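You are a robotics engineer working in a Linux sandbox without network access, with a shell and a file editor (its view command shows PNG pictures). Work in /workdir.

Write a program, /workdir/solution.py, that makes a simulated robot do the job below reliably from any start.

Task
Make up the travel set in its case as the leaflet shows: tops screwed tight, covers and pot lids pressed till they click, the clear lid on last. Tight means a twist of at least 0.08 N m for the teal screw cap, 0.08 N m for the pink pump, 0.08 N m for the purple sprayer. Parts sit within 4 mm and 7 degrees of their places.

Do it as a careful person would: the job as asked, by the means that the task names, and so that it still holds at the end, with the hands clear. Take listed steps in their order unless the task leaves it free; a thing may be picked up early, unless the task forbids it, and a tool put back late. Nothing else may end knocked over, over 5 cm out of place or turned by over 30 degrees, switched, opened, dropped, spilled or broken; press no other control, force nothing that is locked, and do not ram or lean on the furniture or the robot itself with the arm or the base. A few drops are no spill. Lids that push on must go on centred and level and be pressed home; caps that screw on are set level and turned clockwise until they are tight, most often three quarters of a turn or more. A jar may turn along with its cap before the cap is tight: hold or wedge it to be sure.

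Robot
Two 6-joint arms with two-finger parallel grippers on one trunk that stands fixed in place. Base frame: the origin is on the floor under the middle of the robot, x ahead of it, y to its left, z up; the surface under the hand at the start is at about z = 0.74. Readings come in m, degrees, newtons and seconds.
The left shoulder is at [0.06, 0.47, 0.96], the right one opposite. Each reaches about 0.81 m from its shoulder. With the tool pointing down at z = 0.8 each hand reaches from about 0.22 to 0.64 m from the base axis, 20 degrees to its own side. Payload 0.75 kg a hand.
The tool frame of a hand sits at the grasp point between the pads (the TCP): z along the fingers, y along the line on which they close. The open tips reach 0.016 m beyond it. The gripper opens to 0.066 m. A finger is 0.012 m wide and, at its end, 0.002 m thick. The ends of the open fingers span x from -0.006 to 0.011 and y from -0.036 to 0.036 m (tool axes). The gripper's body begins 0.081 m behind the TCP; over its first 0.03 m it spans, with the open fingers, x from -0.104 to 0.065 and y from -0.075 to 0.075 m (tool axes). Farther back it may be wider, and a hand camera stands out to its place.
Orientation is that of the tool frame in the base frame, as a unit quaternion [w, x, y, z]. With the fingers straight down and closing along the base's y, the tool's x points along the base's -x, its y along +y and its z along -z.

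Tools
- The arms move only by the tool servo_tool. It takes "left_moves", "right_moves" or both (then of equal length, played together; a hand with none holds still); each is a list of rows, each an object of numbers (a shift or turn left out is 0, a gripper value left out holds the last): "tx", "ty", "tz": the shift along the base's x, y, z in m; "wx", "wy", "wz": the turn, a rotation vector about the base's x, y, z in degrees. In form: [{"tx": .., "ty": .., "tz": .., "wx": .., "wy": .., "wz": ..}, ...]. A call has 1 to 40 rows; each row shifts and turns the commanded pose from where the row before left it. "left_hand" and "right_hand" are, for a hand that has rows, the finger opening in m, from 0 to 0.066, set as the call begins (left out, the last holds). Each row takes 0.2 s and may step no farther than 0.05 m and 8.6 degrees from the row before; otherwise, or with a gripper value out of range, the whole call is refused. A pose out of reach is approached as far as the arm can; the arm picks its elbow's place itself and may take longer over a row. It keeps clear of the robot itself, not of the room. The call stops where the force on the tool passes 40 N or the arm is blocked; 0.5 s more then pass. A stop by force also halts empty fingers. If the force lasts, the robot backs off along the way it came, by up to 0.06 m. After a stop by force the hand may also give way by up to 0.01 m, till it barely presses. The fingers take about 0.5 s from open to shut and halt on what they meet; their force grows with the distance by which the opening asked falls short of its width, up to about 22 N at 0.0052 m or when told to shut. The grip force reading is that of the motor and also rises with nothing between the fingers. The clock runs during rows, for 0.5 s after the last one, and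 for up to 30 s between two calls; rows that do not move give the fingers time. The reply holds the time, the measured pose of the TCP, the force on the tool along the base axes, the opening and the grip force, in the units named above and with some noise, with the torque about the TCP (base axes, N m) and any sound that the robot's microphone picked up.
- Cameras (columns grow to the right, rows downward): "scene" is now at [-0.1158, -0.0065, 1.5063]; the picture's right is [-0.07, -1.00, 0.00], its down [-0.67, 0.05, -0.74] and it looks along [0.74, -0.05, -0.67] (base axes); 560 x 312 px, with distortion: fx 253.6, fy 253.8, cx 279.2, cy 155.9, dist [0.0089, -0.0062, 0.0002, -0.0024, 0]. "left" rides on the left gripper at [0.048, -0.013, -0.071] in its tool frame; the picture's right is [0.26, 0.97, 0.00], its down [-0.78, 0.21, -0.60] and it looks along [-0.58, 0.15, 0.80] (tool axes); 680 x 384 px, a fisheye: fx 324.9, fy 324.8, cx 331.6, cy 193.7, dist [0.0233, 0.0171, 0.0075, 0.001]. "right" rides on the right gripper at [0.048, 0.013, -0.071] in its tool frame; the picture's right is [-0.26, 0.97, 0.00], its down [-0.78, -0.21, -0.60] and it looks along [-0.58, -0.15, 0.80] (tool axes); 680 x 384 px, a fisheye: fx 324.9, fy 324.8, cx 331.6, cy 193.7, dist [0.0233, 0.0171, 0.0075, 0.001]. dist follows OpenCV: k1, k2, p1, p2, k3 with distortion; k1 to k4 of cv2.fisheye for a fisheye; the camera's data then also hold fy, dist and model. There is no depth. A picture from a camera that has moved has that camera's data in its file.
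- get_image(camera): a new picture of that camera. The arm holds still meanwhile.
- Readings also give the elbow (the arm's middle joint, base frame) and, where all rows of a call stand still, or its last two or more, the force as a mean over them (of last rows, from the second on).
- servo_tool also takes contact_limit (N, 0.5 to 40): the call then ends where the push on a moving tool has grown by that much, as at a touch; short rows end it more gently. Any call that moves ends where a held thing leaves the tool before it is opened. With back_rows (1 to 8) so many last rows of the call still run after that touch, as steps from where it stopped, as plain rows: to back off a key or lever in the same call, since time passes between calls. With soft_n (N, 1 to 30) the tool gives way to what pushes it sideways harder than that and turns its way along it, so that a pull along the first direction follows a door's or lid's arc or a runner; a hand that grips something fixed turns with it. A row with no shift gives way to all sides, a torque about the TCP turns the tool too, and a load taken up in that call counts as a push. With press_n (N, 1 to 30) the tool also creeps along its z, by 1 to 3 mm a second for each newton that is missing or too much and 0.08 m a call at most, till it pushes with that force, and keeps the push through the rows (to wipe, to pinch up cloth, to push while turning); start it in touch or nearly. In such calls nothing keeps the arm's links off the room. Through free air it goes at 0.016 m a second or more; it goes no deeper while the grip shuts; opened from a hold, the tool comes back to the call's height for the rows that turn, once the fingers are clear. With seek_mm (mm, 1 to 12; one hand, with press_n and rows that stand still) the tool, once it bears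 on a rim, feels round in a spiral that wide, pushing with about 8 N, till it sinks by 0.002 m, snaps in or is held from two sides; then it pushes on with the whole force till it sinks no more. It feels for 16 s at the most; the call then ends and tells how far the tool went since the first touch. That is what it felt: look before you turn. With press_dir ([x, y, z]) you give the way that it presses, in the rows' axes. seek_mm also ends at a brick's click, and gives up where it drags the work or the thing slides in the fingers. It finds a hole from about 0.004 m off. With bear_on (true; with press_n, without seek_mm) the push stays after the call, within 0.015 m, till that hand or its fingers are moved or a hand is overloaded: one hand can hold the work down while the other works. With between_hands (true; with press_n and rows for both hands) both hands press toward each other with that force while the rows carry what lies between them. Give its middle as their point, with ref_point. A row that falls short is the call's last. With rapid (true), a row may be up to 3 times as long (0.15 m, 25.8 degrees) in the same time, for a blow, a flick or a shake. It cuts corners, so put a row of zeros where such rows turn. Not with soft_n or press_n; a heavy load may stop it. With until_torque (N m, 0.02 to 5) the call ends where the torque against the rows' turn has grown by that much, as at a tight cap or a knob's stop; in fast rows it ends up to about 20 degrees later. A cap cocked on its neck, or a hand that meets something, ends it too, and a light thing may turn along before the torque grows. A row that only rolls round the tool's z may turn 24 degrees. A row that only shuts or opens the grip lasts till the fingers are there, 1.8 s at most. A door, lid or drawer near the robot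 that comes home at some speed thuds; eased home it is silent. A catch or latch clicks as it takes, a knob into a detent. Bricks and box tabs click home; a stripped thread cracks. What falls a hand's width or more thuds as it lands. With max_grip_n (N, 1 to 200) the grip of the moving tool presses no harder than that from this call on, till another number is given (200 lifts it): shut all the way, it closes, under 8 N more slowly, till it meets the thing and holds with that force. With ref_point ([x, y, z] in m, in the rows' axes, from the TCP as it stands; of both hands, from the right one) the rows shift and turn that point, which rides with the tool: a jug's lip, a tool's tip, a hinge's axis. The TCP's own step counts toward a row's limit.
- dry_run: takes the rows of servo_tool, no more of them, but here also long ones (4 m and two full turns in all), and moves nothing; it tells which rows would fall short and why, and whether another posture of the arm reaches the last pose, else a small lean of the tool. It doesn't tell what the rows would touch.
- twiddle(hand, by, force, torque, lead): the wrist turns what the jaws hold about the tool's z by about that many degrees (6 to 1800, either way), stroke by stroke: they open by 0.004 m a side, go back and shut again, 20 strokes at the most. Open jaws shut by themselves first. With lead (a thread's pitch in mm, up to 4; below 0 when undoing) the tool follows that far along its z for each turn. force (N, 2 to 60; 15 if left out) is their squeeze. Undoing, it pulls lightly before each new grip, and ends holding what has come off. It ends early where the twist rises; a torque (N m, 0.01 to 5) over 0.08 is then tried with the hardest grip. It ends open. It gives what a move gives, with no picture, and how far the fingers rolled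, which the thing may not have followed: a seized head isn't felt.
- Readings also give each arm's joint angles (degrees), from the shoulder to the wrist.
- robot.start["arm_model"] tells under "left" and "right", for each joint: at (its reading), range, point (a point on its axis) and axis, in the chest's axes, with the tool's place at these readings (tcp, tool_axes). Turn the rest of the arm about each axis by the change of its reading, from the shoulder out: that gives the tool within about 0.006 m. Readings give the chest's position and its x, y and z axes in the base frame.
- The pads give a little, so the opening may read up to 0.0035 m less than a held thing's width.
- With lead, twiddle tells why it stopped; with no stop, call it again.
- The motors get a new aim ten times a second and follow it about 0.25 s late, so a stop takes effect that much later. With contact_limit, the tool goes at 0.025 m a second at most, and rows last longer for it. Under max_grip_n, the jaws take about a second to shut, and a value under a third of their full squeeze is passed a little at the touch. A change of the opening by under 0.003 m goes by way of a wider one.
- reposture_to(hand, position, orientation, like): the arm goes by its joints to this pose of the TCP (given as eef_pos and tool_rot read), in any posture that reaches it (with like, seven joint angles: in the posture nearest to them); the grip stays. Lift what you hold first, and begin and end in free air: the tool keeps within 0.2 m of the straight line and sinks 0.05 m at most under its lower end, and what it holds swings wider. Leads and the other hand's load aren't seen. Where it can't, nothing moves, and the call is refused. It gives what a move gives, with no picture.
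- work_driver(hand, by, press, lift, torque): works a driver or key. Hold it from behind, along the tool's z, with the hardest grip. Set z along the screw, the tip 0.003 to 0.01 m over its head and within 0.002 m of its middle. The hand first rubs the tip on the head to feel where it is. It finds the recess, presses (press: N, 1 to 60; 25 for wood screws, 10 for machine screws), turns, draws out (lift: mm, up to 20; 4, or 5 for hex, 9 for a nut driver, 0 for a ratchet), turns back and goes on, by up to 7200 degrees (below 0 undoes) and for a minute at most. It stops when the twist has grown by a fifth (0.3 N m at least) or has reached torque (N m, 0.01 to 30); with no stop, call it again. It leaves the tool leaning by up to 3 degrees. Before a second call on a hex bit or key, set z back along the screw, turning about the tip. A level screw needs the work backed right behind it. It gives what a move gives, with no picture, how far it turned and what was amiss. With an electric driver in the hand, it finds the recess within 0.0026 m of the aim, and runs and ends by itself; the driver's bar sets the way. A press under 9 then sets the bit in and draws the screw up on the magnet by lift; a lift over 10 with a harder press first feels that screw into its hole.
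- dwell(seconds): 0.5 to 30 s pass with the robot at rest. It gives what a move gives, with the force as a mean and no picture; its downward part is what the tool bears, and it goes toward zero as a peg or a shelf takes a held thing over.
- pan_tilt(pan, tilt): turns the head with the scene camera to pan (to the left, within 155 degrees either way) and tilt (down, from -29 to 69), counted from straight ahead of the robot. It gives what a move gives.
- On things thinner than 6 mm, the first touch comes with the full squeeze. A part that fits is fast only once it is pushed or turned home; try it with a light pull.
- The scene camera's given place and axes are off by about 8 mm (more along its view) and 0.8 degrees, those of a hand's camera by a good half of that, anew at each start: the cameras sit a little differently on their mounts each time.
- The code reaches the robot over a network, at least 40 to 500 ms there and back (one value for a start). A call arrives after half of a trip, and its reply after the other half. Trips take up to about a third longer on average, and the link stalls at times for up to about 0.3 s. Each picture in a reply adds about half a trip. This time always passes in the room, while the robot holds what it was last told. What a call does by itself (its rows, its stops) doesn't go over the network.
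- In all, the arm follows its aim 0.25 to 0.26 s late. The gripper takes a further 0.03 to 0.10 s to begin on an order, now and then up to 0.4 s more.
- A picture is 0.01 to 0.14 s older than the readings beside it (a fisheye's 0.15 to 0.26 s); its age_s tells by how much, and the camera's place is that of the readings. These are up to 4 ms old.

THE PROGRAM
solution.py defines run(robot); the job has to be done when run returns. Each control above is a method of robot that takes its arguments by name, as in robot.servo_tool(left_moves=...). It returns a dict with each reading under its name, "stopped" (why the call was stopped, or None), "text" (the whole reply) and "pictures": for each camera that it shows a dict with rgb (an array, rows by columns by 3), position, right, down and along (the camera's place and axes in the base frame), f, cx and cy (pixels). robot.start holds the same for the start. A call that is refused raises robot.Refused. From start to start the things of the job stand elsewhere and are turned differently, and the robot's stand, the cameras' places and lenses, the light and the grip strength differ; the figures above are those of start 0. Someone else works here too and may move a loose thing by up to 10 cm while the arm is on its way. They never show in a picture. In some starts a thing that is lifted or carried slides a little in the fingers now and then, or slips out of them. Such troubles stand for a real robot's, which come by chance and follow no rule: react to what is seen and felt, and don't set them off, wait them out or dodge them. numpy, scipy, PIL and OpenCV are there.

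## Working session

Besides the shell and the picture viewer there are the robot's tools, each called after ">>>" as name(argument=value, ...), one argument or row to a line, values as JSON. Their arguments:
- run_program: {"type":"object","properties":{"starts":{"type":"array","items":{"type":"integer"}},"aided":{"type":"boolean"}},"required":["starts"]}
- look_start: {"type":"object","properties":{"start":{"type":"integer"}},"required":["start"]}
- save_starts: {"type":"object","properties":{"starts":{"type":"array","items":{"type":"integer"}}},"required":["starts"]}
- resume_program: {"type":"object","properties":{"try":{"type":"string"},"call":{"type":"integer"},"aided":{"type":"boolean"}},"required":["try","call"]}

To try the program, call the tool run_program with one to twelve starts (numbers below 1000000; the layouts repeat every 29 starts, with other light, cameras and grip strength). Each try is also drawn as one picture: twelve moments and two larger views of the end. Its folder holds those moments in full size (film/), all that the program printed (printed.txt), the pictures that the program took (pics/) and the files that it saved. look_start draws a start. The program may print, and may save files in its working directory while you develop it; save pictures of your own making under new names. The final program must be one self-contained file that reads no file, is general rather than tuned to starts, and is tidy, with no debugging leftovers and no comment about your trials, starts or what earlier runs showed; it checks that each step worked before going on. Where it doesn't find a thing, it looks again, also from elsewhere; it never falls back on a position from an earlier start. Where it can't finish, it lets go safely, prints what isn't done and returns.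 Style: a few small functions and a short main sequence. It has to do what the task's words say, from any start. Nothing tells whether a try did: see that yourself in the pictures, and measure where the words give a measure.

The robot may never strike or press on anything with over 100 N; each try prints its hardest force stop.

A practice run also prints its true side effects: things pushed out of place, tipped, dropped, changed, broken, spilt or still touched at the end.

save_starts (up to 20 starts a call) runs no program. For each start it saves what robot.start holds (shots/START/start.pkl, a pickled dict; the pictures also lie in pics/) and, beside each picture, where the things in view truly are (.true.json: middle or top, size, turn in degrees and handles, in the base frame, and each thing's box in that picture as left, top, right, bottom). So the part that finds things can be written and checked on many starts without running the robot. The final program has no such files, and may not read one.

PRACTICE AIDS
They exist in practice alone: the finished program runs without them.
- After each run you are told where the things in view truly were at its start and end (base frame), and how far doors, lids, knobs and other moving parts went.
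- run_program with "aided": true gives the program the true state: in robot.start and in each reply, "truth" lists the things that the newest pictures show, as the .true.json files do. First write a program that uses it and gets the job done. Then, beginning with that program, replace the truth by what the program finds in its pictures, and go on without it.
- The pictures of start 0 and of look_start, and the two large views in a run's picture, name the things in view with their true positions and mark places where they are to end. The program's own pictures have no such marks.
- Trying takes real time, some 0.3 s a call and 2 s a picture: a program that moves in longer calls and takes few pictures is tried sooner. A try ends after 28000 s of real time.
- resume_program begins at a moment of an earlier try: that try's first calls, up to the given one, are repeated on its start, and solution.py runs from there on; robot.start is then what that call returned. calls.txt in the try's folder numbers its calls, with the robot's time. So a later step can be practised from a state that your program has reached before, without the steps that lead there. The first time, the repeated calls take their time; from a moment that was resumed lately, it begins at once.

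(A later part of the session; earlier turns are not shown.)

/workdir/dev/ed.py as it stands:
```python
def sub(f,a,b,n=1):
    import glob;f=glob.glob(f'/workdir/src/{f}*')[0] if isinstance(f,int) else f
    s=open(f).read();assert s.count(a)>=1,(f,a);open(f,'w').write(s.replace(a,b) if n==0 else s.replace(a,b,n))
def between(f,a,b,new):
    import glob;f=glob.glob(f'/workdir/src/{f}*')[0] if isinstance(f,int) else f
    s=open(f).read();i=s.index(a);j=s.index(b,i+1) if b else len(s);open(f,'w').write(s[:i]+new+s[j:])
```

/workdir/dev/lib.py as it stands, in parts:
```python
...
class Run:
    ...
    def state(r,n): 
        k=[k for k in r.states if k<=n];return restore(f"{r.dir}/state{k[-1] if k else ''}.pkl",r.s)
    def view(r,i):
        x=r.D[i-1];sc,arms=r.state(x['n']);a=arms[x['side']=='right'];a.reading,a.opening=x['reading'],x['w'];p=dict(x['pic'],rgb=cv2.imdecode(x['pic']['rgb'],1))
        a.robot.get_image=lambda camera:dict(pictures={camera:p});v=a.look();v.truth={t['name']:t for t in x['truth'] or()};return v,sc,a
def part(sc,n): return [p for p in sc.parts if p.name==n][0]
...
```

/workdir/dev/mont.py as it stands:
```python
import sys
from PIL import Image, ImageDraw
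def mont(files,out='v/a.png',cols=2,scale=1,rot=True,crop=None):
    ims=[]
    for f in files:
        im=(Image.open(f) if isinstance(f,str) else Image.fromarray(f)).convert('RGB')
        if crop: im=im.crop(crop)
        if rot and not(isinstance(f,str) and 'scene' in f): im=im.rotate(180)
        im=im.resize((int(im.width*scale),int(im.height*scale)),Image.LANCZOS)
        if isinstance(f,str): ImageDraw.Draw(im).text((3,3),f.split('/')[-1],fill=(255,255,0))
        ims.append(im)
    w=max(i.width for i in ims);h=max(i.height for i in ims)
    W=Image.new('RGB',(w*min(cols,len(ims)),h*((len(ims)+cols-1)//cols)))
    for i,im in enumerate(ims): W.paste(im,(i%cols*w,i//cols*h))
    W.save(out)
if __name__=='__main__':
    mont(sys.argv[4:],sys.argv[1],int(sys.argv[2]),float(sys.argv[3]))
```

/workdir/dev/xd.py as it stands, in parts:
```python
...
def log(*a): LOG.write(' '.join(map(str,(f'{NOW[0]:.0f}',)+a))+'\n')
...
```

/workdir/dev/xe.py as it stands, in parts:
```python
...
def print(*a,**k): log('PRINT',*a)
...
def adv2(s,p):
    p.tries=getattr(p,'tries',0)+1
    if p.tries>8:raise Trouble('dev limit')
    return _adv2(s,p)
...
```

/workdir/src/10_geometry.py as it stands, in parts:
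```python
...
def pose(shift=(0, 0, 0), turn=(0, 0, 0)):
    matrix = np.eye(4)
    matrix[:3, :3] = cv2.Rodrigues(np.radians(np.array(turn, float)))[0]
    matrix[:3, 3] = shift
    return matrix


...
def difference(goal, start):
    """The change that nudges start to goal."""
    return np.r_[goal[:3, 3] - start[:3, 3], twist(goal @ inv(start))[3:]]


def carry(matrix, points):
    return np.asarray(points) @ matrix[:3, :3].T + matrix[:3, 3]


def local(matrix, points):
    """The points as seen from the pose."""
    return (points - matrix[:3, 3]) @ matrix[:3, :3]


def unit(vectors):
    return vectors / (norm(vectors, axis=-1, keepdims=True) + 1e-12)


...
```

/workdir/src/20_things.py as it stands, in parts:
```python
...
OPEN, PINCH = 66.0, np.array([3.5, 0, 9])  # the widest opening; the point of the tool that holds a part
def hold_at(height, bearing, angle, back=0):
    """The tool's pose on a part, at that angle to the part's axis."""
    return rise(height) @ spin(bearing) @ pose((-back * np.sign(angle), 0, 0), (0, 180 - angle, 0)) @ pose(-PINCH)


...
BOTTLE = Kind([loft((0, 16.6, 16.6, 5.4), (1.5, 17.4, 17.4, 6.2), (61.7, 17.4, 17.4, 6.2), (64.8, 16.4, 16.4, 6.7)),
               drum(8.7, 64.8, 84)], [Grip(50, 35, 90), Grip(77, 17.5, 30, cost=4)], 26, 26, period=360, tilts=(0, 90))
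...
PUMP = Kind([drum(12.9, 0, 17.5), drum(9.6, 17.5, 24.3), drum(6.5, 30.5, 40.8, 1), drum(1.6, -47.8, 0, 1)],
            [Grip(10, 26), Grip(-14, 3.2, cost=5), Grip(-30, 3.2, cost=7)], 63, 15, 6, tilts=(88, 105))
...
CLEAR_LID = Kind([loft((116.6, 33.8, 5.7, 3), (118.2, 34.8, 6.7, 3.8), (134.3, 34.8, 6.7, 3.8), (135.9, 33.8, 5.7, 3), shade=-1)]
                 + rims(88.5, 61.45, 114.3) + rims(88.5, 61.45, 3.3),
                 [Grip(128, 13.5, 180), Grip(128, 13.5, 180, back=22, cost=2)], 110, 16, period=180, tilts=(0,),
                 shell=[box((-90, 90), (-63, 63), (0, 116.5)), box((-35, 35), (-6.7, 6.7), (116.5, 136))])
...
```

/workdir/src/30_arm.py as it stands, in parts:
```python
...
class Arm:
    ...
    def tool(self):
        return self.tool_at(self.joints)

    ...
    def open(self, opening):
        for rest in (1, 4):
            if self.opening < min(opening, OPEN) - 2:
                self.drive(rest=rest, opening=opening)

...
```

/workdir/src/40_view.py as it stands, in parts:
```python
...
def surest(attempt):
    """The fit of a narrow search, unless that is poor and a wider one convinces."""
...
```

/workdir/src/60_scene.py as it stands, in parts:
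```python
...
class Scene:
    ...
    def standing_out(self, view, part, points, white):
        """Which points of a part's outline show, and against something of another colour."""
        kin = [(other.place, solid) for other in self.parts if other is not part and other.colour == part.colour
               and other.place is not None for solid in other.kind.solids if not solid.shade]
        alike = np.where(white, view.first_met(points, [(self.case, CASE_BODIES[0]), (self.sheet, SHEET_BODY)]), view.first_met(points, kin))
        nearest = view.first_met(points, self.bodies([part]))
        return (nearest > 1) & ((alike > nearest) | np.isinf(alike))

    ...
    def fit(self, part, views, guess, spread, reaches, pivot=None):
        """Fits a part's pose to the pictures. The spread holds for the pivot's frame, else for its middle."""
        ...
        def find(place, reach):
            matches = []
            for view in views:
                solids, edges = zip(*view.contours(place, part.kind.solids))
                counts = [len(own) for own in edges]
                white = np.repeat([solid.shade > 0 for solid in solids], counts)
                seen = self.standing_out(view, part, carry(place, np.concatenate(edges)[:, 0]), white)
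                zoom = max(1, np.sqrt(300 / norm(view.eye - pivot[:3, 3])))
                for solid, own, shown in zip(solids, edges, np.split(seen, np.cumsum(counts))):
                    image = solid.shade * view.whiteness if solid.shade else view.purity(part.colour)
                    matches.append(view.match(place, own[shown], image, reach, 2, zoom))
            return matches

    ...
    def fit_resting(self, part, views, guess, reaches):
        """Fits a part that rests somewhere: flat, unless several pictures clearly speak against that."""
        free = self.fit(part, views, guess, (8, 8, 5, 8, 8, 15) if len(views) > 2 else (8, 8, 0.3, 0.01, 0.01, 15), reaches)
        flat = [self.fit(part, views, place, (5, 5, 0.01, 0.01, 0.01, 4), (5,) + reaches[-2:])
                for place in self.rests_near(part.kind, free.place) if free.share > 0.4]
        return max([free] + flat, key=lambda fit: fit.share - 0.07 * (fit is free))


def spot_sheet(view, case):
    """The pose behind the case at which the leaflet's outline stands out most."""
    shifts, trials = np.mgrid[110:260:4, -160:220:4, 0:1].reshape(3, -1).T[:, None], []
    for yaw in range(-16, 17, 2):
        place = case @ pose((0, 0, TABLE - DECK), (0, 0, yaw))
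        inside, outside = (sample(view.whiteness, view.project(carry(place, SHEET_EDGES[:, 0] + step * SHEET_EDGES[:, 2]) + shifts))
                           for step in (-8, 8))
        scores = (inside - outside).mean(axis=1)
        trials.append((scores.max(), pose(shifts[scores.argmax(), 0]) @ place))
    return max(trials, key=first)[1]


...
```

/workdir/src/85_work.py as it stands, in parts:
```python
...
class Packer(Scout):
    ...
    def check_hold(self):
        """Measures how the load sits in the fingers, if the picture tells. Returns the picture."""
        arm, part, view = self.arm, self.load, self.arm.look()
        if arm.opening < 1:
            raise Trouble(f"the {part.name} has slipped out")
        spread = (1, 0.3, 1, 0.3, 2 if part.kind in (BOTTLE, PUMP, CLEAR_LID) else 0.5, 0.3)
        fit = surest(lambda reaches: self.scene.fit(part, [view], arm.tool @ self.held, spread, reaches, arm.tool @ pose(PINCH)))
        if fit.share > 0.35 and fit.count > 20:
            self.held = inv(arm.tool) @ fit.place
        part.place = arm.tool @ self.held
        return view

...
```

View /workdir/v/a.png

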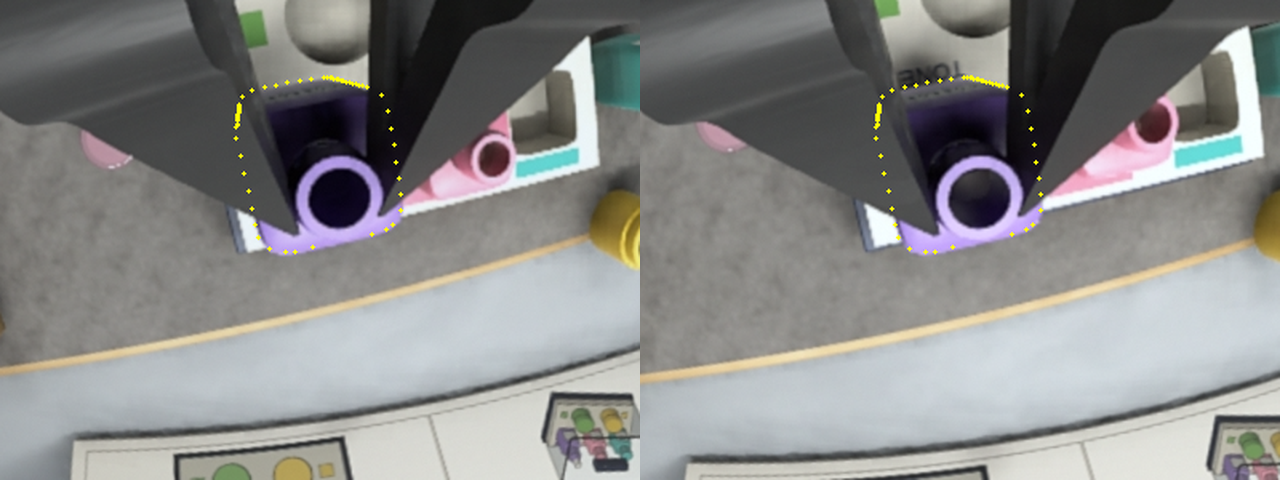

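```bash
cd /workdir; cat > /tmp/e.py <<'EOF'
exec(open('/workdir/dev/ed.py').read())
sub(60,'''                counts = [len(own) for own in edges]
''','''                counts, points = [len(own) for own in edges], np.concatenate(edges)[:, 0]
''')
sub(60,'''                seen = self.standing_out(view, part, carry(place, np.concatenate(edges)[:, 0]), white)
''','''                seen = self.standing_out(view, part, carry(place, points), white) & ~by_label(part, local(place, view.eye), points)
''')
sub(60,'''def spot_sheet(''','''def by_label(part, eye, points):
    """Which points of a bottle's outline border on its label, as they do when that is seen nearly edge-on."""
    return (part.kind is BOTTLE) & (points[:, 0] > 12) & (np.abs(unit(eye - points)[:, 0] - 0.17) < 0.17)


def spot_sheet(''')
EOF
python /tmp/e.py; cat > /tmp/t2.py <<'EOF'
exec(open('/workdir/dev/lib.py').read())
for pat,i,n,h,an in (('043_start25',61,'purple',77,-50),('043_start25',51,'pink',50,-40),(None,49,'pink',50,-50)):
    if not pat:pat=[f.split('/')[1] for f in glob.glob('runs/04*/log.txt') if '210 pick pink bottle L50 a-50' in open(f).read()][0]
    r=Run(pat);v,sc,a=r.view(i);p=part(sc,n+' bottle')
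    best=min((hold_at(h,b,an) for b in range(0,360,30)),key=lambda h:norm((a.tool@inv(h))[:3,0]-(-1,0,0)));G=a.tool@inv(best)
    f=surest(lambda R:sc.fit(p,[v],G,(1,.3,1,.3,2,.3),R,a.tool@pose(PINCH)));print(pat,f.share,f.count,difference(inv(a.tool)@f.place,inv(best)))
r=Run('043_start25')
for i in (37,40,43):
    v,sc,a=r.view(i);sc,_=r.state(80);p=part(sc,'teal bottle');f=surest(lambda R:sc.fit_resting(p,[v],p.place,R));print(f.share,f.count,difference(f.place,p.place))
EOF
python /tmp/t2.py; dev/mk 1 "('043_start24',739)"
```

```text
043_start25 1.0 18 [ 0.81 -0.17  0.81  0.04  0.48  0.01]
043_start25 0.9705882352941176 33 [2.06 0.21 1.42 0.   1.56 0.02]
040_start6 0.9705882352941176 33 [ 2.36  0.08  2.81 -0.04  3.02  0.03]
1.0 40 [-0.31 -0.67  0.   -0.   -0.   -0.37]
1.0 42 [-0.01 -0.73  0.   -0.   -0.    0.03]
1.0 40 [-0.35 -0.99  0.   -0.   -0.   -0.73]
```

```bash
cd /workdir; cat > /tmp/e.py <<'EOF'
exec(open('/workdir/dev/ed.py').read())
sub(85,'''        spread = (1, 0.3, 1, 0.3, 2 if part.kind in (BOTTLE, PUMP, CLEAR_LID) else 0.5, 0.3)
''','''        end_on = abs(unit(PINCH - arm.mount[:3, 3]) @ self.held[:3, 2]) > 0.9
        spread = (1, 0.3, 1, 0.3, {BOTTLE: 0.3 if end_on else 2, PUMP: 2, CLEAR_LID: 2}.get(part.kind, 0.5), 0.3)
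''')
sub(85,"fit.share > 0.35 and fit.count > 20:","fit.share > 0.35 and fit.count > 15:")
EOF
python /tmp/e.py; dev/mk 1 "('043_start24',739)"; echo ok
```

```text
ok
```

>>> resume_program(
  try="043_start24",
  call=739,
  aided=true,
)

```text
start 24: the program ran to its end; ended at 1258 s after 114 calls; force stops 0; side effects: none; picture: runs/044_start24/film.png
truly, at the start (base frame, m): teal travel bottle middle [0.42, 0.364, 0.79], turned 177.0 degrees; pink travel bottle middle [0.345, 0.587, 0.782], turned -3.0 degrees; purple travel bottle middle [0.352, 0.334, 0.79], turned -3.0 degrees; yellow travel pot middle [0.327, 0.246, 0.768], turned -173.0 degrees; green travel pot middle [0.321, -0.127, 0.768], turned 3.0 degrees; clear case lid middle [0.525, 0.423, 0.816], turned -90.0 degrees; teal screw cap middle [0.449, 0.288, 0.757], turned -93.0 degrees; pink pump middle [0.475, -0.076, 0.76], turned -123.0 degrees; purple sprayer middle [0.307, 0.018, 0.76], turned 94.0 degrees; pink pump cover middle [0.438, -0.209, 0.762], turned 0.0 degrees; purple sprayer cover middle [0.47, -0.124, 0.762], turned -161.0 degrees; yellow pot lid middle [0.562, 0.028, 0.756], turned 45.0 degrees; green pot lid middle [0.696, -0.201, 0.748], turned 34.0 degrees; travel case middle [0.495, 0.168, 0.764], turned -90.0 degrees; brown felt board middle [0.455, 0.168, 0.771], turned -90.0 degrees; travel set leaflet middle [0.784, 0.144, 0.873], turned -79.0 degrees
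truly, at the end (base frame, m): teal travel bottle middle [0.522, 0.224, 0.796], turned -93.0 degrees; pink travel bottle middle [0.521, 0.168, 0.796], turned -90.0 degrees; purple travel bottle middle [0.522, 0.112, 0.796], turned -92.0 degrees; yellow travel pot middle [0.467, 0.199, 0.786], turned -159.0 degrees; clear case lid middle [0.495, 0.167, 0.832], turned -90.0 degrees; teal screw cap middle [0.522, 0.224, 0.832], turned 78.0 degrees; pink pump middle [0.521, 0.168, 0.82], turned 104.0 degrees; purple sprayer middle [0.522, 0.112, 0.82], turned 120.0 degrees; pink pump cover middle [0.521, 0.168, 0.855], turned -57.0 degrees; purple sprayer cover middle [0.522, 0.111, 0.855], turned 30.0 degrees; yellow pot lid middle [0.467, 0.199, 0.805], turned -97.0 degrees; green pot lid middle [0.467, 0.136, 0.805], turned -79.0 degrees; travel case middle [0.495, 0.168, 0.764], turned -90.0 degrees
truly, parts that move: pedal bin lid turns from 0 (shut) to 94 (open) degrees: -0 at the start, -0 to -0 on the way, -0 at the end
```

```bash
cd /workdir; dev/L 044_start24 0 4000 170 | head -70
```

```text
0 == green pot lid call 739
0 approach green pot lid R0 a42 l42>42 c25 @374,-4,t0
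1122 refit #2 [-0.6 0.4 0 0 0 0] 1.00/107 ERR [0.6 0.9 -0.1] t0/0
1124 refit #3 [-0.3 0.1 0 0 0 0] 1.00/107 ERR [0.4 0.9 -0.1] t0/0
1132 set_down 
1138 check_hold #4 [-1 0.5 0.9 -0.2 0 0.2] 1.00/79 w38.2 ERR [0 1.1 -0.6] t1/1
1145 == green pot lid call 760
1145 approach green pot lid L10 a-10 l10>10 c8
1154 refit #5 [0.9 -1.1 0 -0.1 0 -0] 1.00/85 ERR [0.2 0.1 -0.1] t0/0
1156 refit #6 [0.1 0.1 0 0 0 0] 1.00/107 ERR [0.3 0.2 -0.1] t0/0
1170 check_hold #7 [0.1 0 1 0 0 -0] 0.96/54 w38.5 ERR [0.1 -0.1 -1.6] t0/0
1170 sight_seat [-0.1 -0.1 -0.1 0 0.1 0.2] 0.85/89 1.00/35
1171 check_hold #8 [-0.1 0 0.3 0 0 0] 1.00/52 w38.5 ERR [0.2 -0.4 -1.3] t0/0
1171 sight_seat [0.5 -0.3 -0.1 0 0.1 0.1] 0.82/83 1.00/21
1182 sink True [-1.1 2.3 2 0.6 0.2 0.4]
1182 path -0.3,1.0,0.8 -0.3,1.0,0.7 0.1,-0.3,0.5 -0.5,-0.8,-0.6 0.2,-0.6,-0.9 0.5,-0.6,-1.0 -0.6,0.3,-3.9 0.5,-0.8,-4.0 0.8,-0.9,-4.1
1184 !! heard: snap
1184 press True [0.7 0.4 -1.7]
1189 onseat green pot lid #9 0.95/74 [0.7 0.4 -2.3 0.2 0.8 0]
1189 == clear lid call 793
1189 approach clear lid L128 a-20 l20>20 c6
1197 refit #10 [0.7 -0.2 0 0 0 -0] 0.89/490 ERR [0.7 -0.4 -0] t0/0
1199 refit #11 [-0.1 0 0 0 0 -0] 0.89/475 ERR [0.6 -0.4 -0] t0/0
1209 check_hold #12 [-1.3 -0.7 0.7 0.3 0 0.1] 1.00/291 w13.5 ERR [-0.5 0.4 -1.4] t1/1
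1209 sight_seat [0 0 0 0 0 0] 0.59/170
1234 sink True [0.6 0.7 24.8 -0.1 -0.3 0.4]
1234 path 1.0,0.1,3.3 0.1,0.0,2.4 -0.2,0.2,1.0 1.0,-0.4,0.7 0.6,-0.2,0.1 -0.4,-1.3,0.2 -0.9,-1.0,0.1 0.2,0.4,-1.9 0.1,0.3,-3.6
1235 check_hold #13 [-0.1 0.2 0.1 -0.1 0 -0] 0.99/295 w13.5 ERR [0.1 -0.1 -1.6] t0/0
1235 sight_seat [0.4 0.3 -0.1 0 0 -0] 0.68/141
1250 sink True [1.3 -1.1 0.8 -0.6 -0.6 -0]
1250 path -0.9,0.9,1.8 0.2,0.8,1.6 0.7,0.5,1.7 -0.8,-0.1,0.3 -2.4,0.6,-2.1 -2.0,0.6,-2.1 -1.6,0.4,-2.1 -1.4,0.5,-1.9 1.4,0.1,-2.6 -0.0,0.7,-3.2
1255 onseat clear lid #14 0.95/314 [0.7 -0.9 -1.6 0 0 -0.2]
1255 PRINT The travel set is made up.
1258 end cpu 23
```

```bash
cd /workdir; sed -i 's/p.tries>8/p.tries>11/' dev/xe.py; dev/mk 1; echo ok; du -sh runs; df -h /workdir | tail -1
```

```text
ok
5.0G	runs
/dev/vda        252G  6.8G   75G   9% /
```

>>> run_program(
  starts=[83,58,59,60,61,62,63,64,65,66],
  aided=true,
)

```text
start 83: the program ran to its end; ended at 1433 s after 1051 calls; force stops 0; side effects: none; picture: runs/045_start83/film.png
truly, at the start (base frame, m): teal travel bottle middle [0.561, 0.144, 0.79], turned -82.0 degrees; pink travel bottle middle [0.459, 0.251, 0.79], turned -107.0 degrees; purple travel bottle middle [0.342, 0.44, 0.757], turned 18.0 degrees; yellow travel pot middle [0.651, 0.139, 0.768], turned -94.0 degrees; green travel pot middle [0.352, 0.034, 0.768], turned -171.0 degrees; clear case lid middle [0.653, 0.332, 0.816], turned 168.0 degrees; teal screw cap middle [0.496, -0.32, 0.757], turned -77.0 degrees; pink pump middle [0.574, -0.407, 0.758], turned 69.0 degrees; purple sprayer middle [0.398, -0.041, 0.76], turned -147.0 degrees; pink pump cover middle [0.546, -0.113, 0.762], turned -107.0 degrees; purple sprayer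 cover middle [0.369, -0.36, 0.762], turned 38.0 degrees; yellow pot lid middle [0.531, -0.241, 0.756], turned 125.0 degrees; green pot lid middle [0.463, -0.138, 0.756], turned -72.0 degrees; travel case middle [0.545, 0.018, 0.764], turned -90.0 degrees; brown felt board middle [0.505, 0.018, 0.771], turned -90.0 degrees
truly, at the end (base frame, m): teal travel bottle middle [0.574, 0.074, 0.796], turned -93.0 degrees; pink travel bottle middle [0.573, 0.018, 0.796], turned -92.0 degrees; purple travel bottle middle [0.571, -0.038, 0.796], turned -93.0 degrees; yellow travel pot middle [0.517, 0.052, 0.786], turned -75.0 degrees; green travel pot middle [0.516, -0.012, 0.786], turned -147.0 degrees; clear case lid middle [0.545, 0.02, 0.832], turned 88.0 degrees; teal screw cap middle [0.574, 0.074, 0.832], turned 46.0 degrees; pink pump middle [0.573, 0.018, 0.82], turned 92.0 degrees; purple sprayer middle [0.571, -0.038, 0.82], turned 75.0 degrees; pink pump cover middle [0.573, 0.018, 0.855], turned -139.0 degrees; purple sprayer cover middle [0.571, -0.038, 0.855], turned 124.0 degrees; yellow pot lid middle [0.517, 0.052, 0.805], turned -158.0 degrees; green pot lid middle [0.516, -0.012, 0.805], turned -155.0 degrees
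truly, parts that move: pedal bin lid turns from 0 (shut) to 94 (open) degrees: -0 at the start, -0 to -0 on the way, -0 at the end

start 58: the program ran to its end; ended at 1401 s after 1096 calls; force stops 0; side effects: none; picture: runs/045_start58/film.png
truly, at the start (base frame, m): teal travel bottle middle [0.463, 0.438, 0.79], turned -80.0 degrees; pink travel bottle middle [0.629, 0.371, 0.79], turned 167.0 degrees; purple travel bottle middle [0.366, 0.158, 0.79], turned 123.0 degrees; yellow travel pot middle [0.434, 0.204, 0.768], turned 174.0 degrees; green travel pot middle [0.432, 0.115, 0.768], turned 75.0 degrees; clear case lid middle [0.586, 0.262, 0.816], turned -177.0 degrees; teal screw cap middle [0.45, -0.252, 0.757], turned 24.0 degrees; pink pump middle [0.424, -0.205, 0.76], turned 66.0 degrees; purple sprayer middle [0.419, -0.029, 0.76], turned 45.0 degrees; pink pump cover middle [0.518, -0.069, 0.762], turned -24.0 degrees; purple sprayer cover middle [0.376, -0.214, 0.762], turned 103.0 degrees; yellow pot lid middle [0.513, -0.252, 0.756], turned -134.0 degrees; green pot lid middle [0.646, -0.121, 0.756], turned -42.0 degrees; brown felt board middle [0.505, 0.068, 0.771], turned -90.0 degrees; travel case middle [0.545, 0.068, 0.764], turned -90.0 degrees
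truly, at the end (base frame, m): teal travel bottle middle [0.572, 0.124, 0.796], turned -92.0 degrees; pink travel bottle middle [0.571, 0.068, 0.796], turned -92.0 degrees; purple travel bottle middle [0.571, 0.013, 0.796], turned -91.0 degrees; yellow travel pot middle [0.516, 0.1, 0.786], turned -177.0 degrees; green travel pot middle [0.515, 0.036, 0.786], turned 80.0 degrees; clear case lid middle [0.544, 0.068, 0.832], turned 89.0 degrees; teal screw cap middle [0.572, 0.124, 0.832], turned 90.0 degrees; pink pump middle [0.571, 0.068, 0.82], turned 115.0 degrees; purple sprayer middle [0.571, 0.013, 0.825], turned 107.0 degrees; pink pump cover middle [0.571, 0.068, 0.855], turned -121.0 degrees; purple sprayer cover middle [0.376, -0.214, 0.762], turned 103.0 degrees; yellow pot lid middle [0.516, 0.1, 0.805], turned -134.0 degrees; green pot lid middle [0.515, 0.036, 0.805], turned -5.0 degrees

start 59: the program ran to its end; ended at 1650 s after 912 calls; force stops 0; side effects: none; picture: runs/045_start59/film.png
truly, at the start (base frame, m): teal travel bottle middle [0.312, 0.193, 0.79], turned -43.0 degrees; pink travel bottle middle [0.332, 0.396, 0.79], turned -73.0 degrees; purple travel bottle middle [0.694, 0.281, 0.757], turned 7.0 degrees; yellow travel pot middle [0.378, -0.203, 0.768], turned 96.0 degrees; green travel pot middle [0.327, 0.273, 0.768], turned -18.0 degrees; clear case lid middle [0.447, 0.435, 0.814], turned -101.0 degrees; teal screw cap middle [0.318, 0.126, 0.757], turned 96.0 degrees; pink pump middle [0.653, -0.12, 0.752], turned 36.0 degrees; purple sprayer middle [0.642, -0.22, 0.758], turned -155.0 degrees; pink pump cover middle [0.597, -0.294, 0.762], turned -152.0 degrees; purple sprayer cover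 middle [0.438, -0.109, 0.762], turned -176.0 degrees; yellow pot lid middle [0.344, 0.03, 0.756], turned 173.0 degrees; green pot lid middle [0.455, -0.378, 0.752], turned -100.0 degrees; travel case middle [0.495, 0.018, 0.764], turned -90.0 degrees; brown felt board middle [0.455, 0.018, 0.771], turned -90.0 degrees; pink t-shirt middle [0.734, -0.506, 0.781], its own corners (two of the hem, then the upper outer ends) [[0.815, -0.51, 0.745], [0.729, -0.529, 0.746], [0.713, -0.424, 0.755], [0.792, -0.565, 0.75]], the middle of its top edge [0.639, -0.453, 0.746], 16% lying open
truly, at the end (base frame, m): teal travel bottle middle [0.519, 0.075, 0.796], turned -89.0 degrees; pink travel bottle middle [0.52, 0.018, 0.796], turned -89.0 degrees; purple travel bottle middle [0.521, -0.038, 0.796], turned -89.0 degrees; yellow travel pot middle [0.464, 0.049, 0.786], turned 30.0 degrees; green travel pot middle [0.466, -0.014, 0.786], turned -45.0 degrees; clear case lid middle [0.493, 0.018, 0.832], turned 90.0 degrees; teal screw cap middle [0.519, 0.075, 0.832], turned 79.0 degrees; pink pump middle [0.52, 0.018, 0.82], turned 80.0 degrees; purple sprayer middle [0.521, -0.038, 0.82], turned -23.0 degrees; pink pump cover middle [0.52, 0.018, 0.855], turned -119.0 degrees; purple sprayer cover middle [0.521, -0.038, 0.855], turned 139.0 degrees; yellow pot lid middle [0.464, 0.049, 0.805], turned 170.0 degrees; green pot lid middle [0.466, -0.014, 0.805], turned 25.0 degrees
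truly, parts that move: pedal bin lid turns from 0 (shut) to 94 (open) degrees: -0 at the start, -0 to -0 on the way, -0 at the end

start 60: the program ran to its end; ended at 1158 s after 866 calls; force stops 0; side effects: none; picture: runs/045_start60/film.png
truly, at the start (base frame, m): teal travel bottle middle [0.512, 0.153, 0.79], turned 135.0 degrees; pink travel bottle middle [0.304, 0.386, 0.79], turned -89.0 degrees; purple travel bottle middle [0.316, 0.163, 0.79], turned 141.0 degrees; yellow travel pot middle [0.33, -0.02, 0.768], turned 93.0 degrees; green travel pot middle [0.366, -0.077, 0.768], turned -171.0 degrees; clear case lid middle [0.481, 0.287, 0.816], turned 177.0 degrees; teal screw cap middle [0.306, 0.105, 0.757], turned -178.0 degrees; pink pump middle [0.397, -0.003, 0.76], turned -10.0 degrees; purple sprayer middle [0.411, -0.347, 0.76], turned -137.0 degrees; pink pump cover middle [0.576, -0.179, 0.762], turned 35.0 degrees; purple sprayer cover middle [0.379, -0.188, 0.762], turned -110.0 degrees; yellow pot lid middle [0.635, -0.261, 0.748], turned -56.0 degrees; green pot lid middle [0.331, -0.337, 0.756], turned 97.0 degrees; travel case middle [0.495, 0.018, 0.764], turned -90.0 degrees; brown felt board middle [0.455, 0.018, 0.771], turned -90.0 degrees
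truly, at the end (base frame, m): teal travel bottle middle [0.524, 0.072, 0.796], turned -93.0 degrees; pink travel bottle middle [0.522, 0.017, 0.796], turned -92.0 degrees; purple travel bottle middle [0.52, -0.04, 0.796], turned -94.0 degrees; yellow travel pot middle [0.468, 0.049, 0.786], turned 59.0 degrees; green travel pot middle [0.465, -0.014, 0.786], turned -167.0 degrees; clear case lid middle [0.495, 0.017, 0.832], turned 88.0 degrees; teal screw cap middle [0.524, 0.072, 0.832], turned -111.0 degrees; pink pump middle [0.522, 0.017, 0.82], turned -176.0 degrees; purple sprayer middle [0.52, -0.04, 0.82], turned 173.0 degrees; pink pump cover middle [0.522, 0.017, 0.855], turned 138.0 degrees; purple sprayer cover middle [0.52, -0.04, 0.855], turned 165.0 degrees; yellow pot lid middle [0.468, 0.049, 0.805], turned -92.0 degrees; green pot lid middle [0.465, -0.014, 0.805], turned 172.0 degrees
truly, parts that move: pedal bin lid turns from 0 (shut) to 94 (open) degrees: -0 at the start, -0 to -0 on the way, -0 at the end

start 61: the program ran to its end; ended at 1173 s after 883 calls; force stops 0; side effects: none; picture: runs/045_start61/film.png
truly, at the start (base frame, m): teal travel bottle middle [0.413, 0.334, 0.79], turned -165.0 degrees; pink travel bottle middle [0.471, 0.388, 0.79], turned -118.0 degrees; purple travel bottle middle [0.493, 0.146, 0.79], turned 79.0 degrees; yellow travel pot middle [0.517, -0.131, 0.768], turned -139.0 degrees; green travel pot middle [0.368, -0.068, 0.768], turned 177.0 degrees; clear case lid middle [0.585, 0.338, 0.814], turned 92.0 degrees; teal screw cap middle [0.434, 0.151, 0.757], turned 130.0 degrees; pink pump middle [0.383, -0.294, 0.76], turned 8.0 degrees; purple sprayer middle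 [0.305, -0.298, 0.76], turned 179.0 degrees; pink pump cover middle [0.338, 0.033, 0.762], turned 109.0 degrees; purple sprayer cover middle [0.324, -0.141, 0.762], turned -94.0 degrees; yellow pot lid middle [0.372, -0.22, 0.756], turned -95.0 degrees; green pot lid middle [0.377, 0.149, 0.756], turned 35.0 degrees; travel case middle [0.495, 0.018, 0.764], turned -90.0 degrees; brown felt board middle [0.455, 0.018, 0.771], turned -90.0 degrees
truly, at the end (base frame, m): teal travel bottle middle [0.524, 0.074, 0.796], turned -92.0 degrees; pink travel bottle middle [0.524, 0.018, 0.796], turned -91.0 degrees; purple travel bottle middle [0.522, -0.038, 0.796], turned -91.0 degrees; yellow travel pot middle [0.468, 0.05, 0.786], turned -104.0 degrees; green travel pot middle [0.467, -0.014, 0.786], turned 110.0 degrees; clear case lid middle [0.495, 0.019, 0.832], turned 89.0 degrees; teal screw cap middle [0.524, 0.074, 0.832], turned -137.0 degrees; pink pump middle [0.524, 0.018, 0.82], turned 95.0 degrees; purple sprayer middle [0.522, -0.038, 0.82], turned 176.0 degrees; pink pump cover middle [0.524, 0.018, 0.855], turned 74.0 degrees; purple sprayer cover middle [0.522, -0.038, 0.855], turned -151.0 degrees; yellow pot lid middle [0.468, 0.05, 0.805], turned -140.0 degrees; green pot lid middle [0.467, -0.014, 0.805], turned -17.0 degrees

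start 62: the program ran to its end; ended at 1216 s after 892 calls; force stops 0; side effects: none; picture: runs/045_start62/film.png
truly, at the start (base frame, m): teal travel bottle middle [0.419, 0.263, 0.79], turned 172.0 degrees; pink travel bottle middle [0.327, 0.484, 0.79], turned -179.0 degrees; purple travel bottle middle [0.336, 0.557, 0.782], turned -143.0 degrees; yellow travel pot middle [0.351, -0.068, 0.768], turned -37.0 degrees; green travel pot middle [0.383, 0.006, 0.768], turned -109.0 degrees; clear case lid middle [0.514, 0.426, 0.816], turned 68.0 degrees; teal screw cap middle [0.382, 0.077, 0.757], turned 46.0 degrees; pink pump middle [0.548, -0.328, 0.753], turned 30.0 degrees; purple sprayer middle [0.322, -0.263, 0.761], turned -21.0 degrees; pink pump cover middle [0.411, -0.1, 0.762], turned -105.0 degrees; purple sprayer cover middle [0.32, -0.208, 0.762], turned 21.0 degrees; yellow pot lid middle [0.512, -0.194, 0.756], turned -16.0 degrees; green pot lid middle [0.521, -0.26, 0.756], turned 27.0 degrees; travel case middle [0.495, 0.118, 0.764], turned -90.0 degrees; brown felt board middle [0.455, 0.118, 0.771], turned -90.0 degrees; travel set leaflet middle [0.783, 0.178, 0.873], turned -79.0 degrees
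truly, at the end (base frame, m): teal travel bottle middle [0.521, 0.174, 0.796], turned -91.0 degrees; pink travel bottle middle [0.522, 0.118, 0.796], turned -89.0 degrees; purple travel bottle middle [0.524, 0.062, 0.796], turned -90.0 degrees; green travel pot middle [0.468, 0.084, 0.786], turned -100.0 degrees; clear case lid middle [0.496, 0.117, 0.832], turned 91.0 degrees; teal screw cap middle [0.521, 0.174, 0.832], turned 64.0 degrees; pink pump middle [0.522, 0.118, 0.82], turned 57.0 degrees; purple sprayer middle [0.524, 0.062, 0.82], turned 94.0 degrees; pink pump cover middle [0.522, 0.118, 0.855], turned -78.0 degrees; purple sprayer cover middle [0.524, 0.062, 0.855], turned -40.0 degrees; yellow pot lid middle [0.465, 0.148, 0.805], turned 156.0 degrees; green pot lid middle [0.468, 0.084, 0.805], turned 93.0 degrees
truly, parts that move: pedal bin lid turns from 0 (shut) to 94 (open) degrees: -0 at the start, -0 to -0 on the way, -0 at the end

start 63: the program ran to its end; ended at 1672 s after 955 calls; force stops 0; side effects: none; picture: runs/045_start63/film.png
truly, at the start (base frame, m): teal travel bottle middle [0.531, 0.146, 0.79], turned -91.0 degrees; pink travel bottle middle [0.311, 0.336, 0.79], turned 175.0 degrees; purple travel bottle middle [0.358, 0.433, 0.782], turned 7.0 degrees; yellow travel pot middle [0.572, 0.226, 0.768], turned 162.0 degrees; green travel pot middle [0.393, 0.295, 0.768], turned -72.0 degrees; clear case lid middle [0.521, 0.372, 0.816], turned -69.0 degrees; teal screw cap middle [0.399, -0.032, 0.757], turned 151.0 degrees; pink pump middle [0.328, -0.118, 0.76], turned 130.0 degrees; purple sprayer middle [0.596, -0.044, 0.76], turned 40.0 degrees; pink pump cover middle [0.31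, -0.281, 0.762], turned 171.0 degrees; purple sprayer cover middle [0.434, -0.238, 0.762], turned 13.0 degrees; yellow pot lid middle [0.554, -0.354, 0.756], turned -85.0 degrees; green pot lid middle [0.309, -0.051, 0.756], turned 63.0 degrees; travel case middle [0.495, 0.018, 0.764], turned -90.0 degrees; brown felt board middle [0.455, 0.018, 0.771], turned -90.0 degrees
truly, at the end (base frame, m): teal travel bottle middle [0.522, 0.075, 0.796], turned -92.0 degrees; pink travel bottle middle [0.522, 0.018, 0.796], turned -91.0 degrees; purple travel bottle middle [0.522, -0.037, 0.796], turned -91.0 degrees; yellow travel pot middle [0.467, 0.051, 0.786], turned 69.0 degrees; green travel pot middle [0.466, -0.013, 0.786], turned -88.0 degrees; clear case lid middle [0.495, 0.018, 0.832], turned -90.0 degrees; teal screw cap middle [0.522, 0.075, 0.832], turned 153.0 degrees; pink pump middle [0.522, 0.018, 0.82], turned -178.0 degrees; purple sprayer middle [0.522, -0.037, 0.82], turned 89.0 degrees; pink pump cover middle [0.522, 0.018, 0.855], turned -120.0 degrees; purple sprayer cover middle [0.522, -0.037, 0.855], turned -48.0 degrees; yellow pot lid middle [0.467, 0.051, 0.805], turned -105.0 degrees; green pot lid middle [0.466, -0.013, 0.805], turned -14.0 degrees
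truly, parts that move: pedal bin lid turns from 0 (shut) to 94 (open) degrees: -0 at the start, -0 to -0 on the way, -0 at the end

start 64: the program ran to its end; ended at 1475 s after 833 calls; force stops 0; side effects: none; picture: runs/045_start64/film.png
truly, at the start (base frame, m): teal travel bottle middle [0.31, 0.252, 0.79], turned 29.0 degrees; pink travel bottle middle [0.355, 0.521, 0.757], turned 18.0 degrees; purple travel bottle middle [0.308, 0.18, 0.79], turned -39.0 degrees; yellow travel pot middle [0.313, -0.071, 0.768], turned -142.0 degrees; green travel pot middle [0.412, 0.254, 0.768], turned -165.0 degrees; clear case lid middle [0.536, 0.415, 0.816], turned 65.0 degrees; teal screw cap middle [0.618, -0.219, 0.754], turned -114.0 degrees; pink pump middle [0.481, -0.357, 0.753], turned -144.0 degrees; purple sprayer middle [0.615, 0.067, 0.758], turned -3.0 degrees; pink pump cover middle [0.464, -0.085, 0.762], turned 81.0 degrees; purple sprayer cover middle [0.35, -0.333, 0.754], turned 111.0 degrees; yellow pot lid middle [0.556, -0.308, 0.756], turned -176.0 degrees; green pot lid middle [0.6, -0.116, 0.756], turned 109.0 degrees; travel case middle [0.495, 0.068, 0.764], turned -90.0 degrees; brown felt board middle [0.455, 0.068, 0.771], turned -90.0 degrees; travel set leaflet middle [0.781, 0.095, 0.873], turned -93.0 degrees
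truly, at the end (base frame, m): teal travel bottle middle [0.521, 0.125, 0.796], turned -91.0 degrees; pink travel bottle middle [0.522, 0.069, 0.796], turned -90.0 degrees; purple travel bottle middle [0.521, 0.012, 0.796], turned -90.0 degrees; yellow travel pot middle [0.466, 0.101, 0.786], turned -89.0 degrees; green travel pot middle [0.465, 0.037, 0.786], turned 169.0 degrees; clear case lid middle [0.493, 0.069, 0.832], turned -90.0 degrees; teal screw cap middle [0.521, 0.125, 0.832], turned 117.0 degrees; pink pump middle [0.522, 0.069, 0.82], turned 9.0 degrees; purple sprayer middle [0.643, 0.039, 0.757], turned -53.0 degrees; pink pump cover middle [0.522, 0.069, 0.855], turned 52.0 degrees; purple sprayer cover middle [0.35, -0.333, 0.754], turned 111.0 degrees; yellow pot lid middle [0.466, 0.101, 0.805], turned 15.0 degrees; green pot lid middle [0.465, 0.037, 0.805], turned 111.0 degrees
truly, parts that move: pedal bin lid turns from 0 (shut) to 94 (open) degrees: -0 at the start, -0 to -0 on the way, -0 at the end

start 65: the program ran to its end; ended at 1235 s after 887 calls; force stops 0; side effects: none; picture: runs/045_start65/film.png
truly, at the start (base frame, m): teal travel bottle middle [0.426, 0.298, 0.79], turned 117.0 degrees; pink travel bottle middle [0.404, 0.437, 0.79], turned 14.0 degrees; purple travel bottle middle [0.351, 0.156, 0.79], turned -45.0 degrees; yellow travel pot middle [0.384, 0.231, 0.768], turned -95.0 degrees; green travel pot middle [0.343, -0.004, 0.768], turned 150.0 degrees; clear case lid middle [0.58, 0.492, 0.816], turned -150.0 degrees; teal screw cap middle [0.627, -0.092, 0.749], turned -127.0 degrees; pink pump middle [0.603, -0.183, 0.76], turned -19.0 degrees; purple sprayer middle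 [0.36, 0.084, 0.76], turned -22.0 degrees; pink pump cover middle [0.499, 0.024, 0.762], turned -37.0 degrees; purple sprayer cover middle [0.395, -0.076, 0.762], turned 144.0 degrees; yellow pot lid middle [0.449, -0.247, 0.748], turned 157.0 degrees; green pot lid middle [0.418, -0.174, 0.756], turned 46.0 degrees; travel case middle [0.495, 0.168, 0.764], turned -90.0 degrees; brown felt board middle [0.455, 0.168, 0.771], turned -90.0 degrees; travel set leaflet middle [0.753, 0.158, 0.873], turned -90.0 degrees
truly, at the end (base frame, m): teal travel bottle middle [0.521, 0.223, 0.796], turned -91.0 degrees; pink travel bottle middle [0.521, 0.167, 0.796], turned -92.0 degrees; purple travel bottle middle [0.521, 0.112, 0.796], turned -93.0 degrees; green travel pot middle [0.466, 0.135, 0.786], turned 126.0 degrees; clear case lid middle [0.494, 0.167, 0.832], turned 90.0 degrees; teal screw cap middle [0.521, 0.223, 0.832], turned 38.0 degrees; pink pump middle [0.521, 0.167, 0.82], turned -15.0 degrees; purple sprayer middle [0.521, 0.112, 0.82], turned 108.0 degrees; pink pump cover middle [0.521, 0.167, 0.855], turned -139.0 degrees; purple sprayer cover middle [0.521, 0.112, 0.855], turned -163.0 degrees; yellow pot lid middle [0.466, 0.199, 0.805], turned -160.0 degrees; green pot lid middle [0.466, 0.135, 0.805], turned 96.0 degrees

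start 66: the program ran to its end; ended at 1468 s after 981 calls; force stops 0; side effects: none; picture: runs/045_start66/film.png
truly, at the start (base frame, m): teal travel bottle middle [0.408, 0.312, 0.79], turned 11.0 degrees; pink travel bottle middle [0.363, 0.03, 0.79], turned 101.0 degrees; purple travel bottle middle [0.5, 0.454, 0.757], turned -102.0 degrees; yellow travel pot middle [0.594, 0.148, 0.768], turned -91.0 degrees; green travel pot middle [0.311, -0.101, 0.768], turned 1.0 degrees; clear case lid middle [0.525, 0.273, 0.816], turned -90.0 degrees; teal screw cap middle [0.507, -0.193, 0.757], turned 161.0 degrees; pink pump middle [0.635, -0.034, 0.753], turned -160.0 degrees; purple sprayer middle [0.388, -0.168, 0.76], turned 29.0 degrees; pink pump cover middle [0.275, -0.012, 0.753], turned -87.0 degrees; purple sprayer cover middle [0.332, -0.308, 0.762], turned -49.0 degrees; yellow pot lid middle [0.505, -0.264, 0.756], turned -132.0 degrees; green pot lid middle [0.614, -0.183, 0.755], turned -76.0 degrees; brown felt board middle [0.455, 0.018, 0.771], turned -90.0 degrees; travel case middle [0.495, 0.018, 0.764], turned -90.0 degrees
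truly, at the end (base frame, m): teal travel bottle middle [0.522, 0.073, 0.796], turned -93.0 degrees; pink travel bottle middle [0.52, 0.016, 0.796], turned -91.0 degrees; purple travel bottle middle [0.52, -0.039, 0.796], turned -93.0 degrees; yellow travel pot middle [0.465, 0.049, 0.786], turned 78.0 degrees; green travel pot middle [0.464, -0.015, 0.786], turned 68.0 degrees; clear case lid middle [0.494, 0.018, 0.832], turned -91.0 degrees; teal screw cap middle [0.522, 0.073, 0.832], turned -97.0 degrees; pink pump middle [0.52, 0.016, 0.82], turned -19.0 degrees; purple sprayer middle [0.52, -0.039, 0.82], turned 87.0 degrees; pink pump cover middle [0.52, 0.016, 0.855], turned 136.0 degrees; purple sprayer cover middle [0.52, -0.039, 0.855], turned 37.0 degrees; yellow pot lid middle [0.465, 0.049, 0.805], turned -67.0 degrees; green pot lid middle [0.464, -0.015, 0.805], turned -79.0 degrees
truly, parts that move: pedal bin lid turns from 0 (shut) to 94 (open) degrees: -0 at the start, -0 to -0 on the way, -0 at the end
```

```bash
cd /workdir; dev/sm
```

```text
--- runs/045_start58
299 sink False [-0.9 -0.4 33.6 -0.4 0 0.2]
308 sink False [1.4 -2.3 35.3 -0.7 -0.4 0.1]
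318 sink False [2.5 -1.5 40.2 -0.6 -0.7 0]
325 sink False [2 -0.8 43.1 -0.3 -0.5 -0.1]
332 sink False [0.1 0 33.8 0 0 0]
344 sink False [1.1 -2.2 33.4 -0.2 -0.3 -0.3]
363 PRINT A setback with the purple bottle: the purple bottle does not go into its place.
409 sink False [0.5 -0.7 24.8 0.1 -0.6 -0]
427 sink False [0.2 -0.4 24.3 0.5 -0.3 0.2]
440 sink False [0.3 -0.6 23.5 -0.2 0.5 0.2]
464 sink False [1.8 -2.1 23.3 0.8 -1.5 -0.3]
480 sink False [1.1 -0.2 22.7 -0.4 0.1 0.3]
494 sink False [0.8 -0.3 24.1 -0.2 0.1 0.2]
515 PRINT A setback with the purple bottle: the purple bottle does not go into its place.
1016 PRINT A setback with the purple sprayer: no room to turn the purple sprayer.
1020 PRINT A setback with the purple sprayer: no room to turn the purple sprayer.
1024 PRINT A setback with the purple sprayer: no room to turn the purple sprayer.
1028 PRINT A setback with the purple sprayer: no room to turn the purple sprayer.
1032 PRINT A setback with the purple sprayer: no room to turn the purple sprayer.
1035 PRINT A setback with the purple sprayer: no room to turn the purple sprayer.
1039 PRINT A setback with the purple sprayer: no room to turn the purple sprayer.
1043 PRINT A setback with the purple sprayer: no room to turn the purple sprayer.
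1047 PRINT A setback with the purple sprayer: no room to turn the purple sprayer.
1051 PRINT A setback with the purple sprayer: no room to turn the purple sprayer.
1051 PRINT A setback with the purple sprayer: dev limit.
1051 FAILED the purple sprayer could not be fitted
11
--- runs/045_start59
355 PRINT A setback with the purple bottle: the purple bottle is not where it was.
1646 PRINT The travel set is made up.
1650 end cpu 87
--- runs/045_start60
333 sink False [0.7 -0.6 11.2 -0.7 0.3 0.3]
1154 PRINT The travel set is made up.
1158 end cpu 50
--- runs/045_start61
1169 PRINT The travel set is made up.
1173 end cpu 48
--- runs/045_start62
1213 PRINT The travel set is made up.
1216 end cpu 65
--- runs/045_start63
922 sink False [0.2 -0.6 17.1 -0.7 -0.6 0.1]
975 sink False [0.5 -1.4 12.4 -0.8 1.2 -0.1]
1039 sink False [0.9 -1.6 11.5 0 -0.1 -0.3]
1666 PRINT The travel set is made up.
1672 end cpu 84
--- runs/045_start64
389 PRINT A setback with the teal screw cap: the teal screw cap is not where it was.
836 PRINT A setback with the purple sprayer: the fingers have missed the purple sprayer.
856 PRINT A setback with the purple sprayer: there is no way to take hold of the purple sprayer.
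883 PRINT A setback with the purple sprayer: there is no way to take hold of the purple sprayer.
913 PRINT A setback with the purple sprayer: there is no way to take hold of the purple sprayer.
941 PRINT A setback with the purple sprayer: there is no way to take hold of the purple sprayer.
969 PRINT A setback with the purple sprayer: there is no way to take hold of the purple sprayer.
996 PRINT A setback with the purple sprayer: there is no way to take hold of the purple sprayer.
1024 PRINT A setback with the purple sprayer: there is no way to take hold of the purple sprayer.
1052 PRINT A setback with the purple sprayer: there is no way to take hold of the purple sprayer.
1079 PRINT A setback with the purple sprayer: there is no way to take hold of the purple sprayer.
1107 PRINT A setback with the purple sprayer: there is no way to take hold of the purple sprayer.
1107 PRINT A setback with the purple sprayer: dev limit.
1107 FAILED the purple sprayer could not be fitted
1195 SKIPPED purple cover
1470 PRINT The travel set is made up.
1474 end cpu 87
--- runs/045_start65
887 OFFSEAT pink cover #107 1.00/14 [-0.1 0.1 0 -0.1 0 0]
1162 PRINT A setback with the clear lid: stopped in row 2 (left hand): the held thing left the tool; the commanded pose is now the measured one.
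1232 PRINT The travel set is made up.
1235 end cpu 77
--- runs/045_start66
985 PRINT A setback with the pink cover: the hand has met something.
1099 PRINT A setback with the purple cover: stopped in row 10 (right hand): the held thing left the tool; the commanded pose is now the measured one.
1214 PRINT A setback with the yellow pot: stopped in row 3 (left hand): the held thing left the tool; the commanded pose is now the measured one.
1464 PRINT The travel set is made up.
1468 end cpu 130
--- runs/045_start83
308 sink False [0.4 1.3 30 0.4 -0.1 -0.3]
575 sink False [1.3 1 61.6 0 0 0.2]
1095 sink False [1.6 1.4 24.9 0.6 -1.2 -0.2]
1429 PRINT The travel set is made up.
1433 end cpu 57
```

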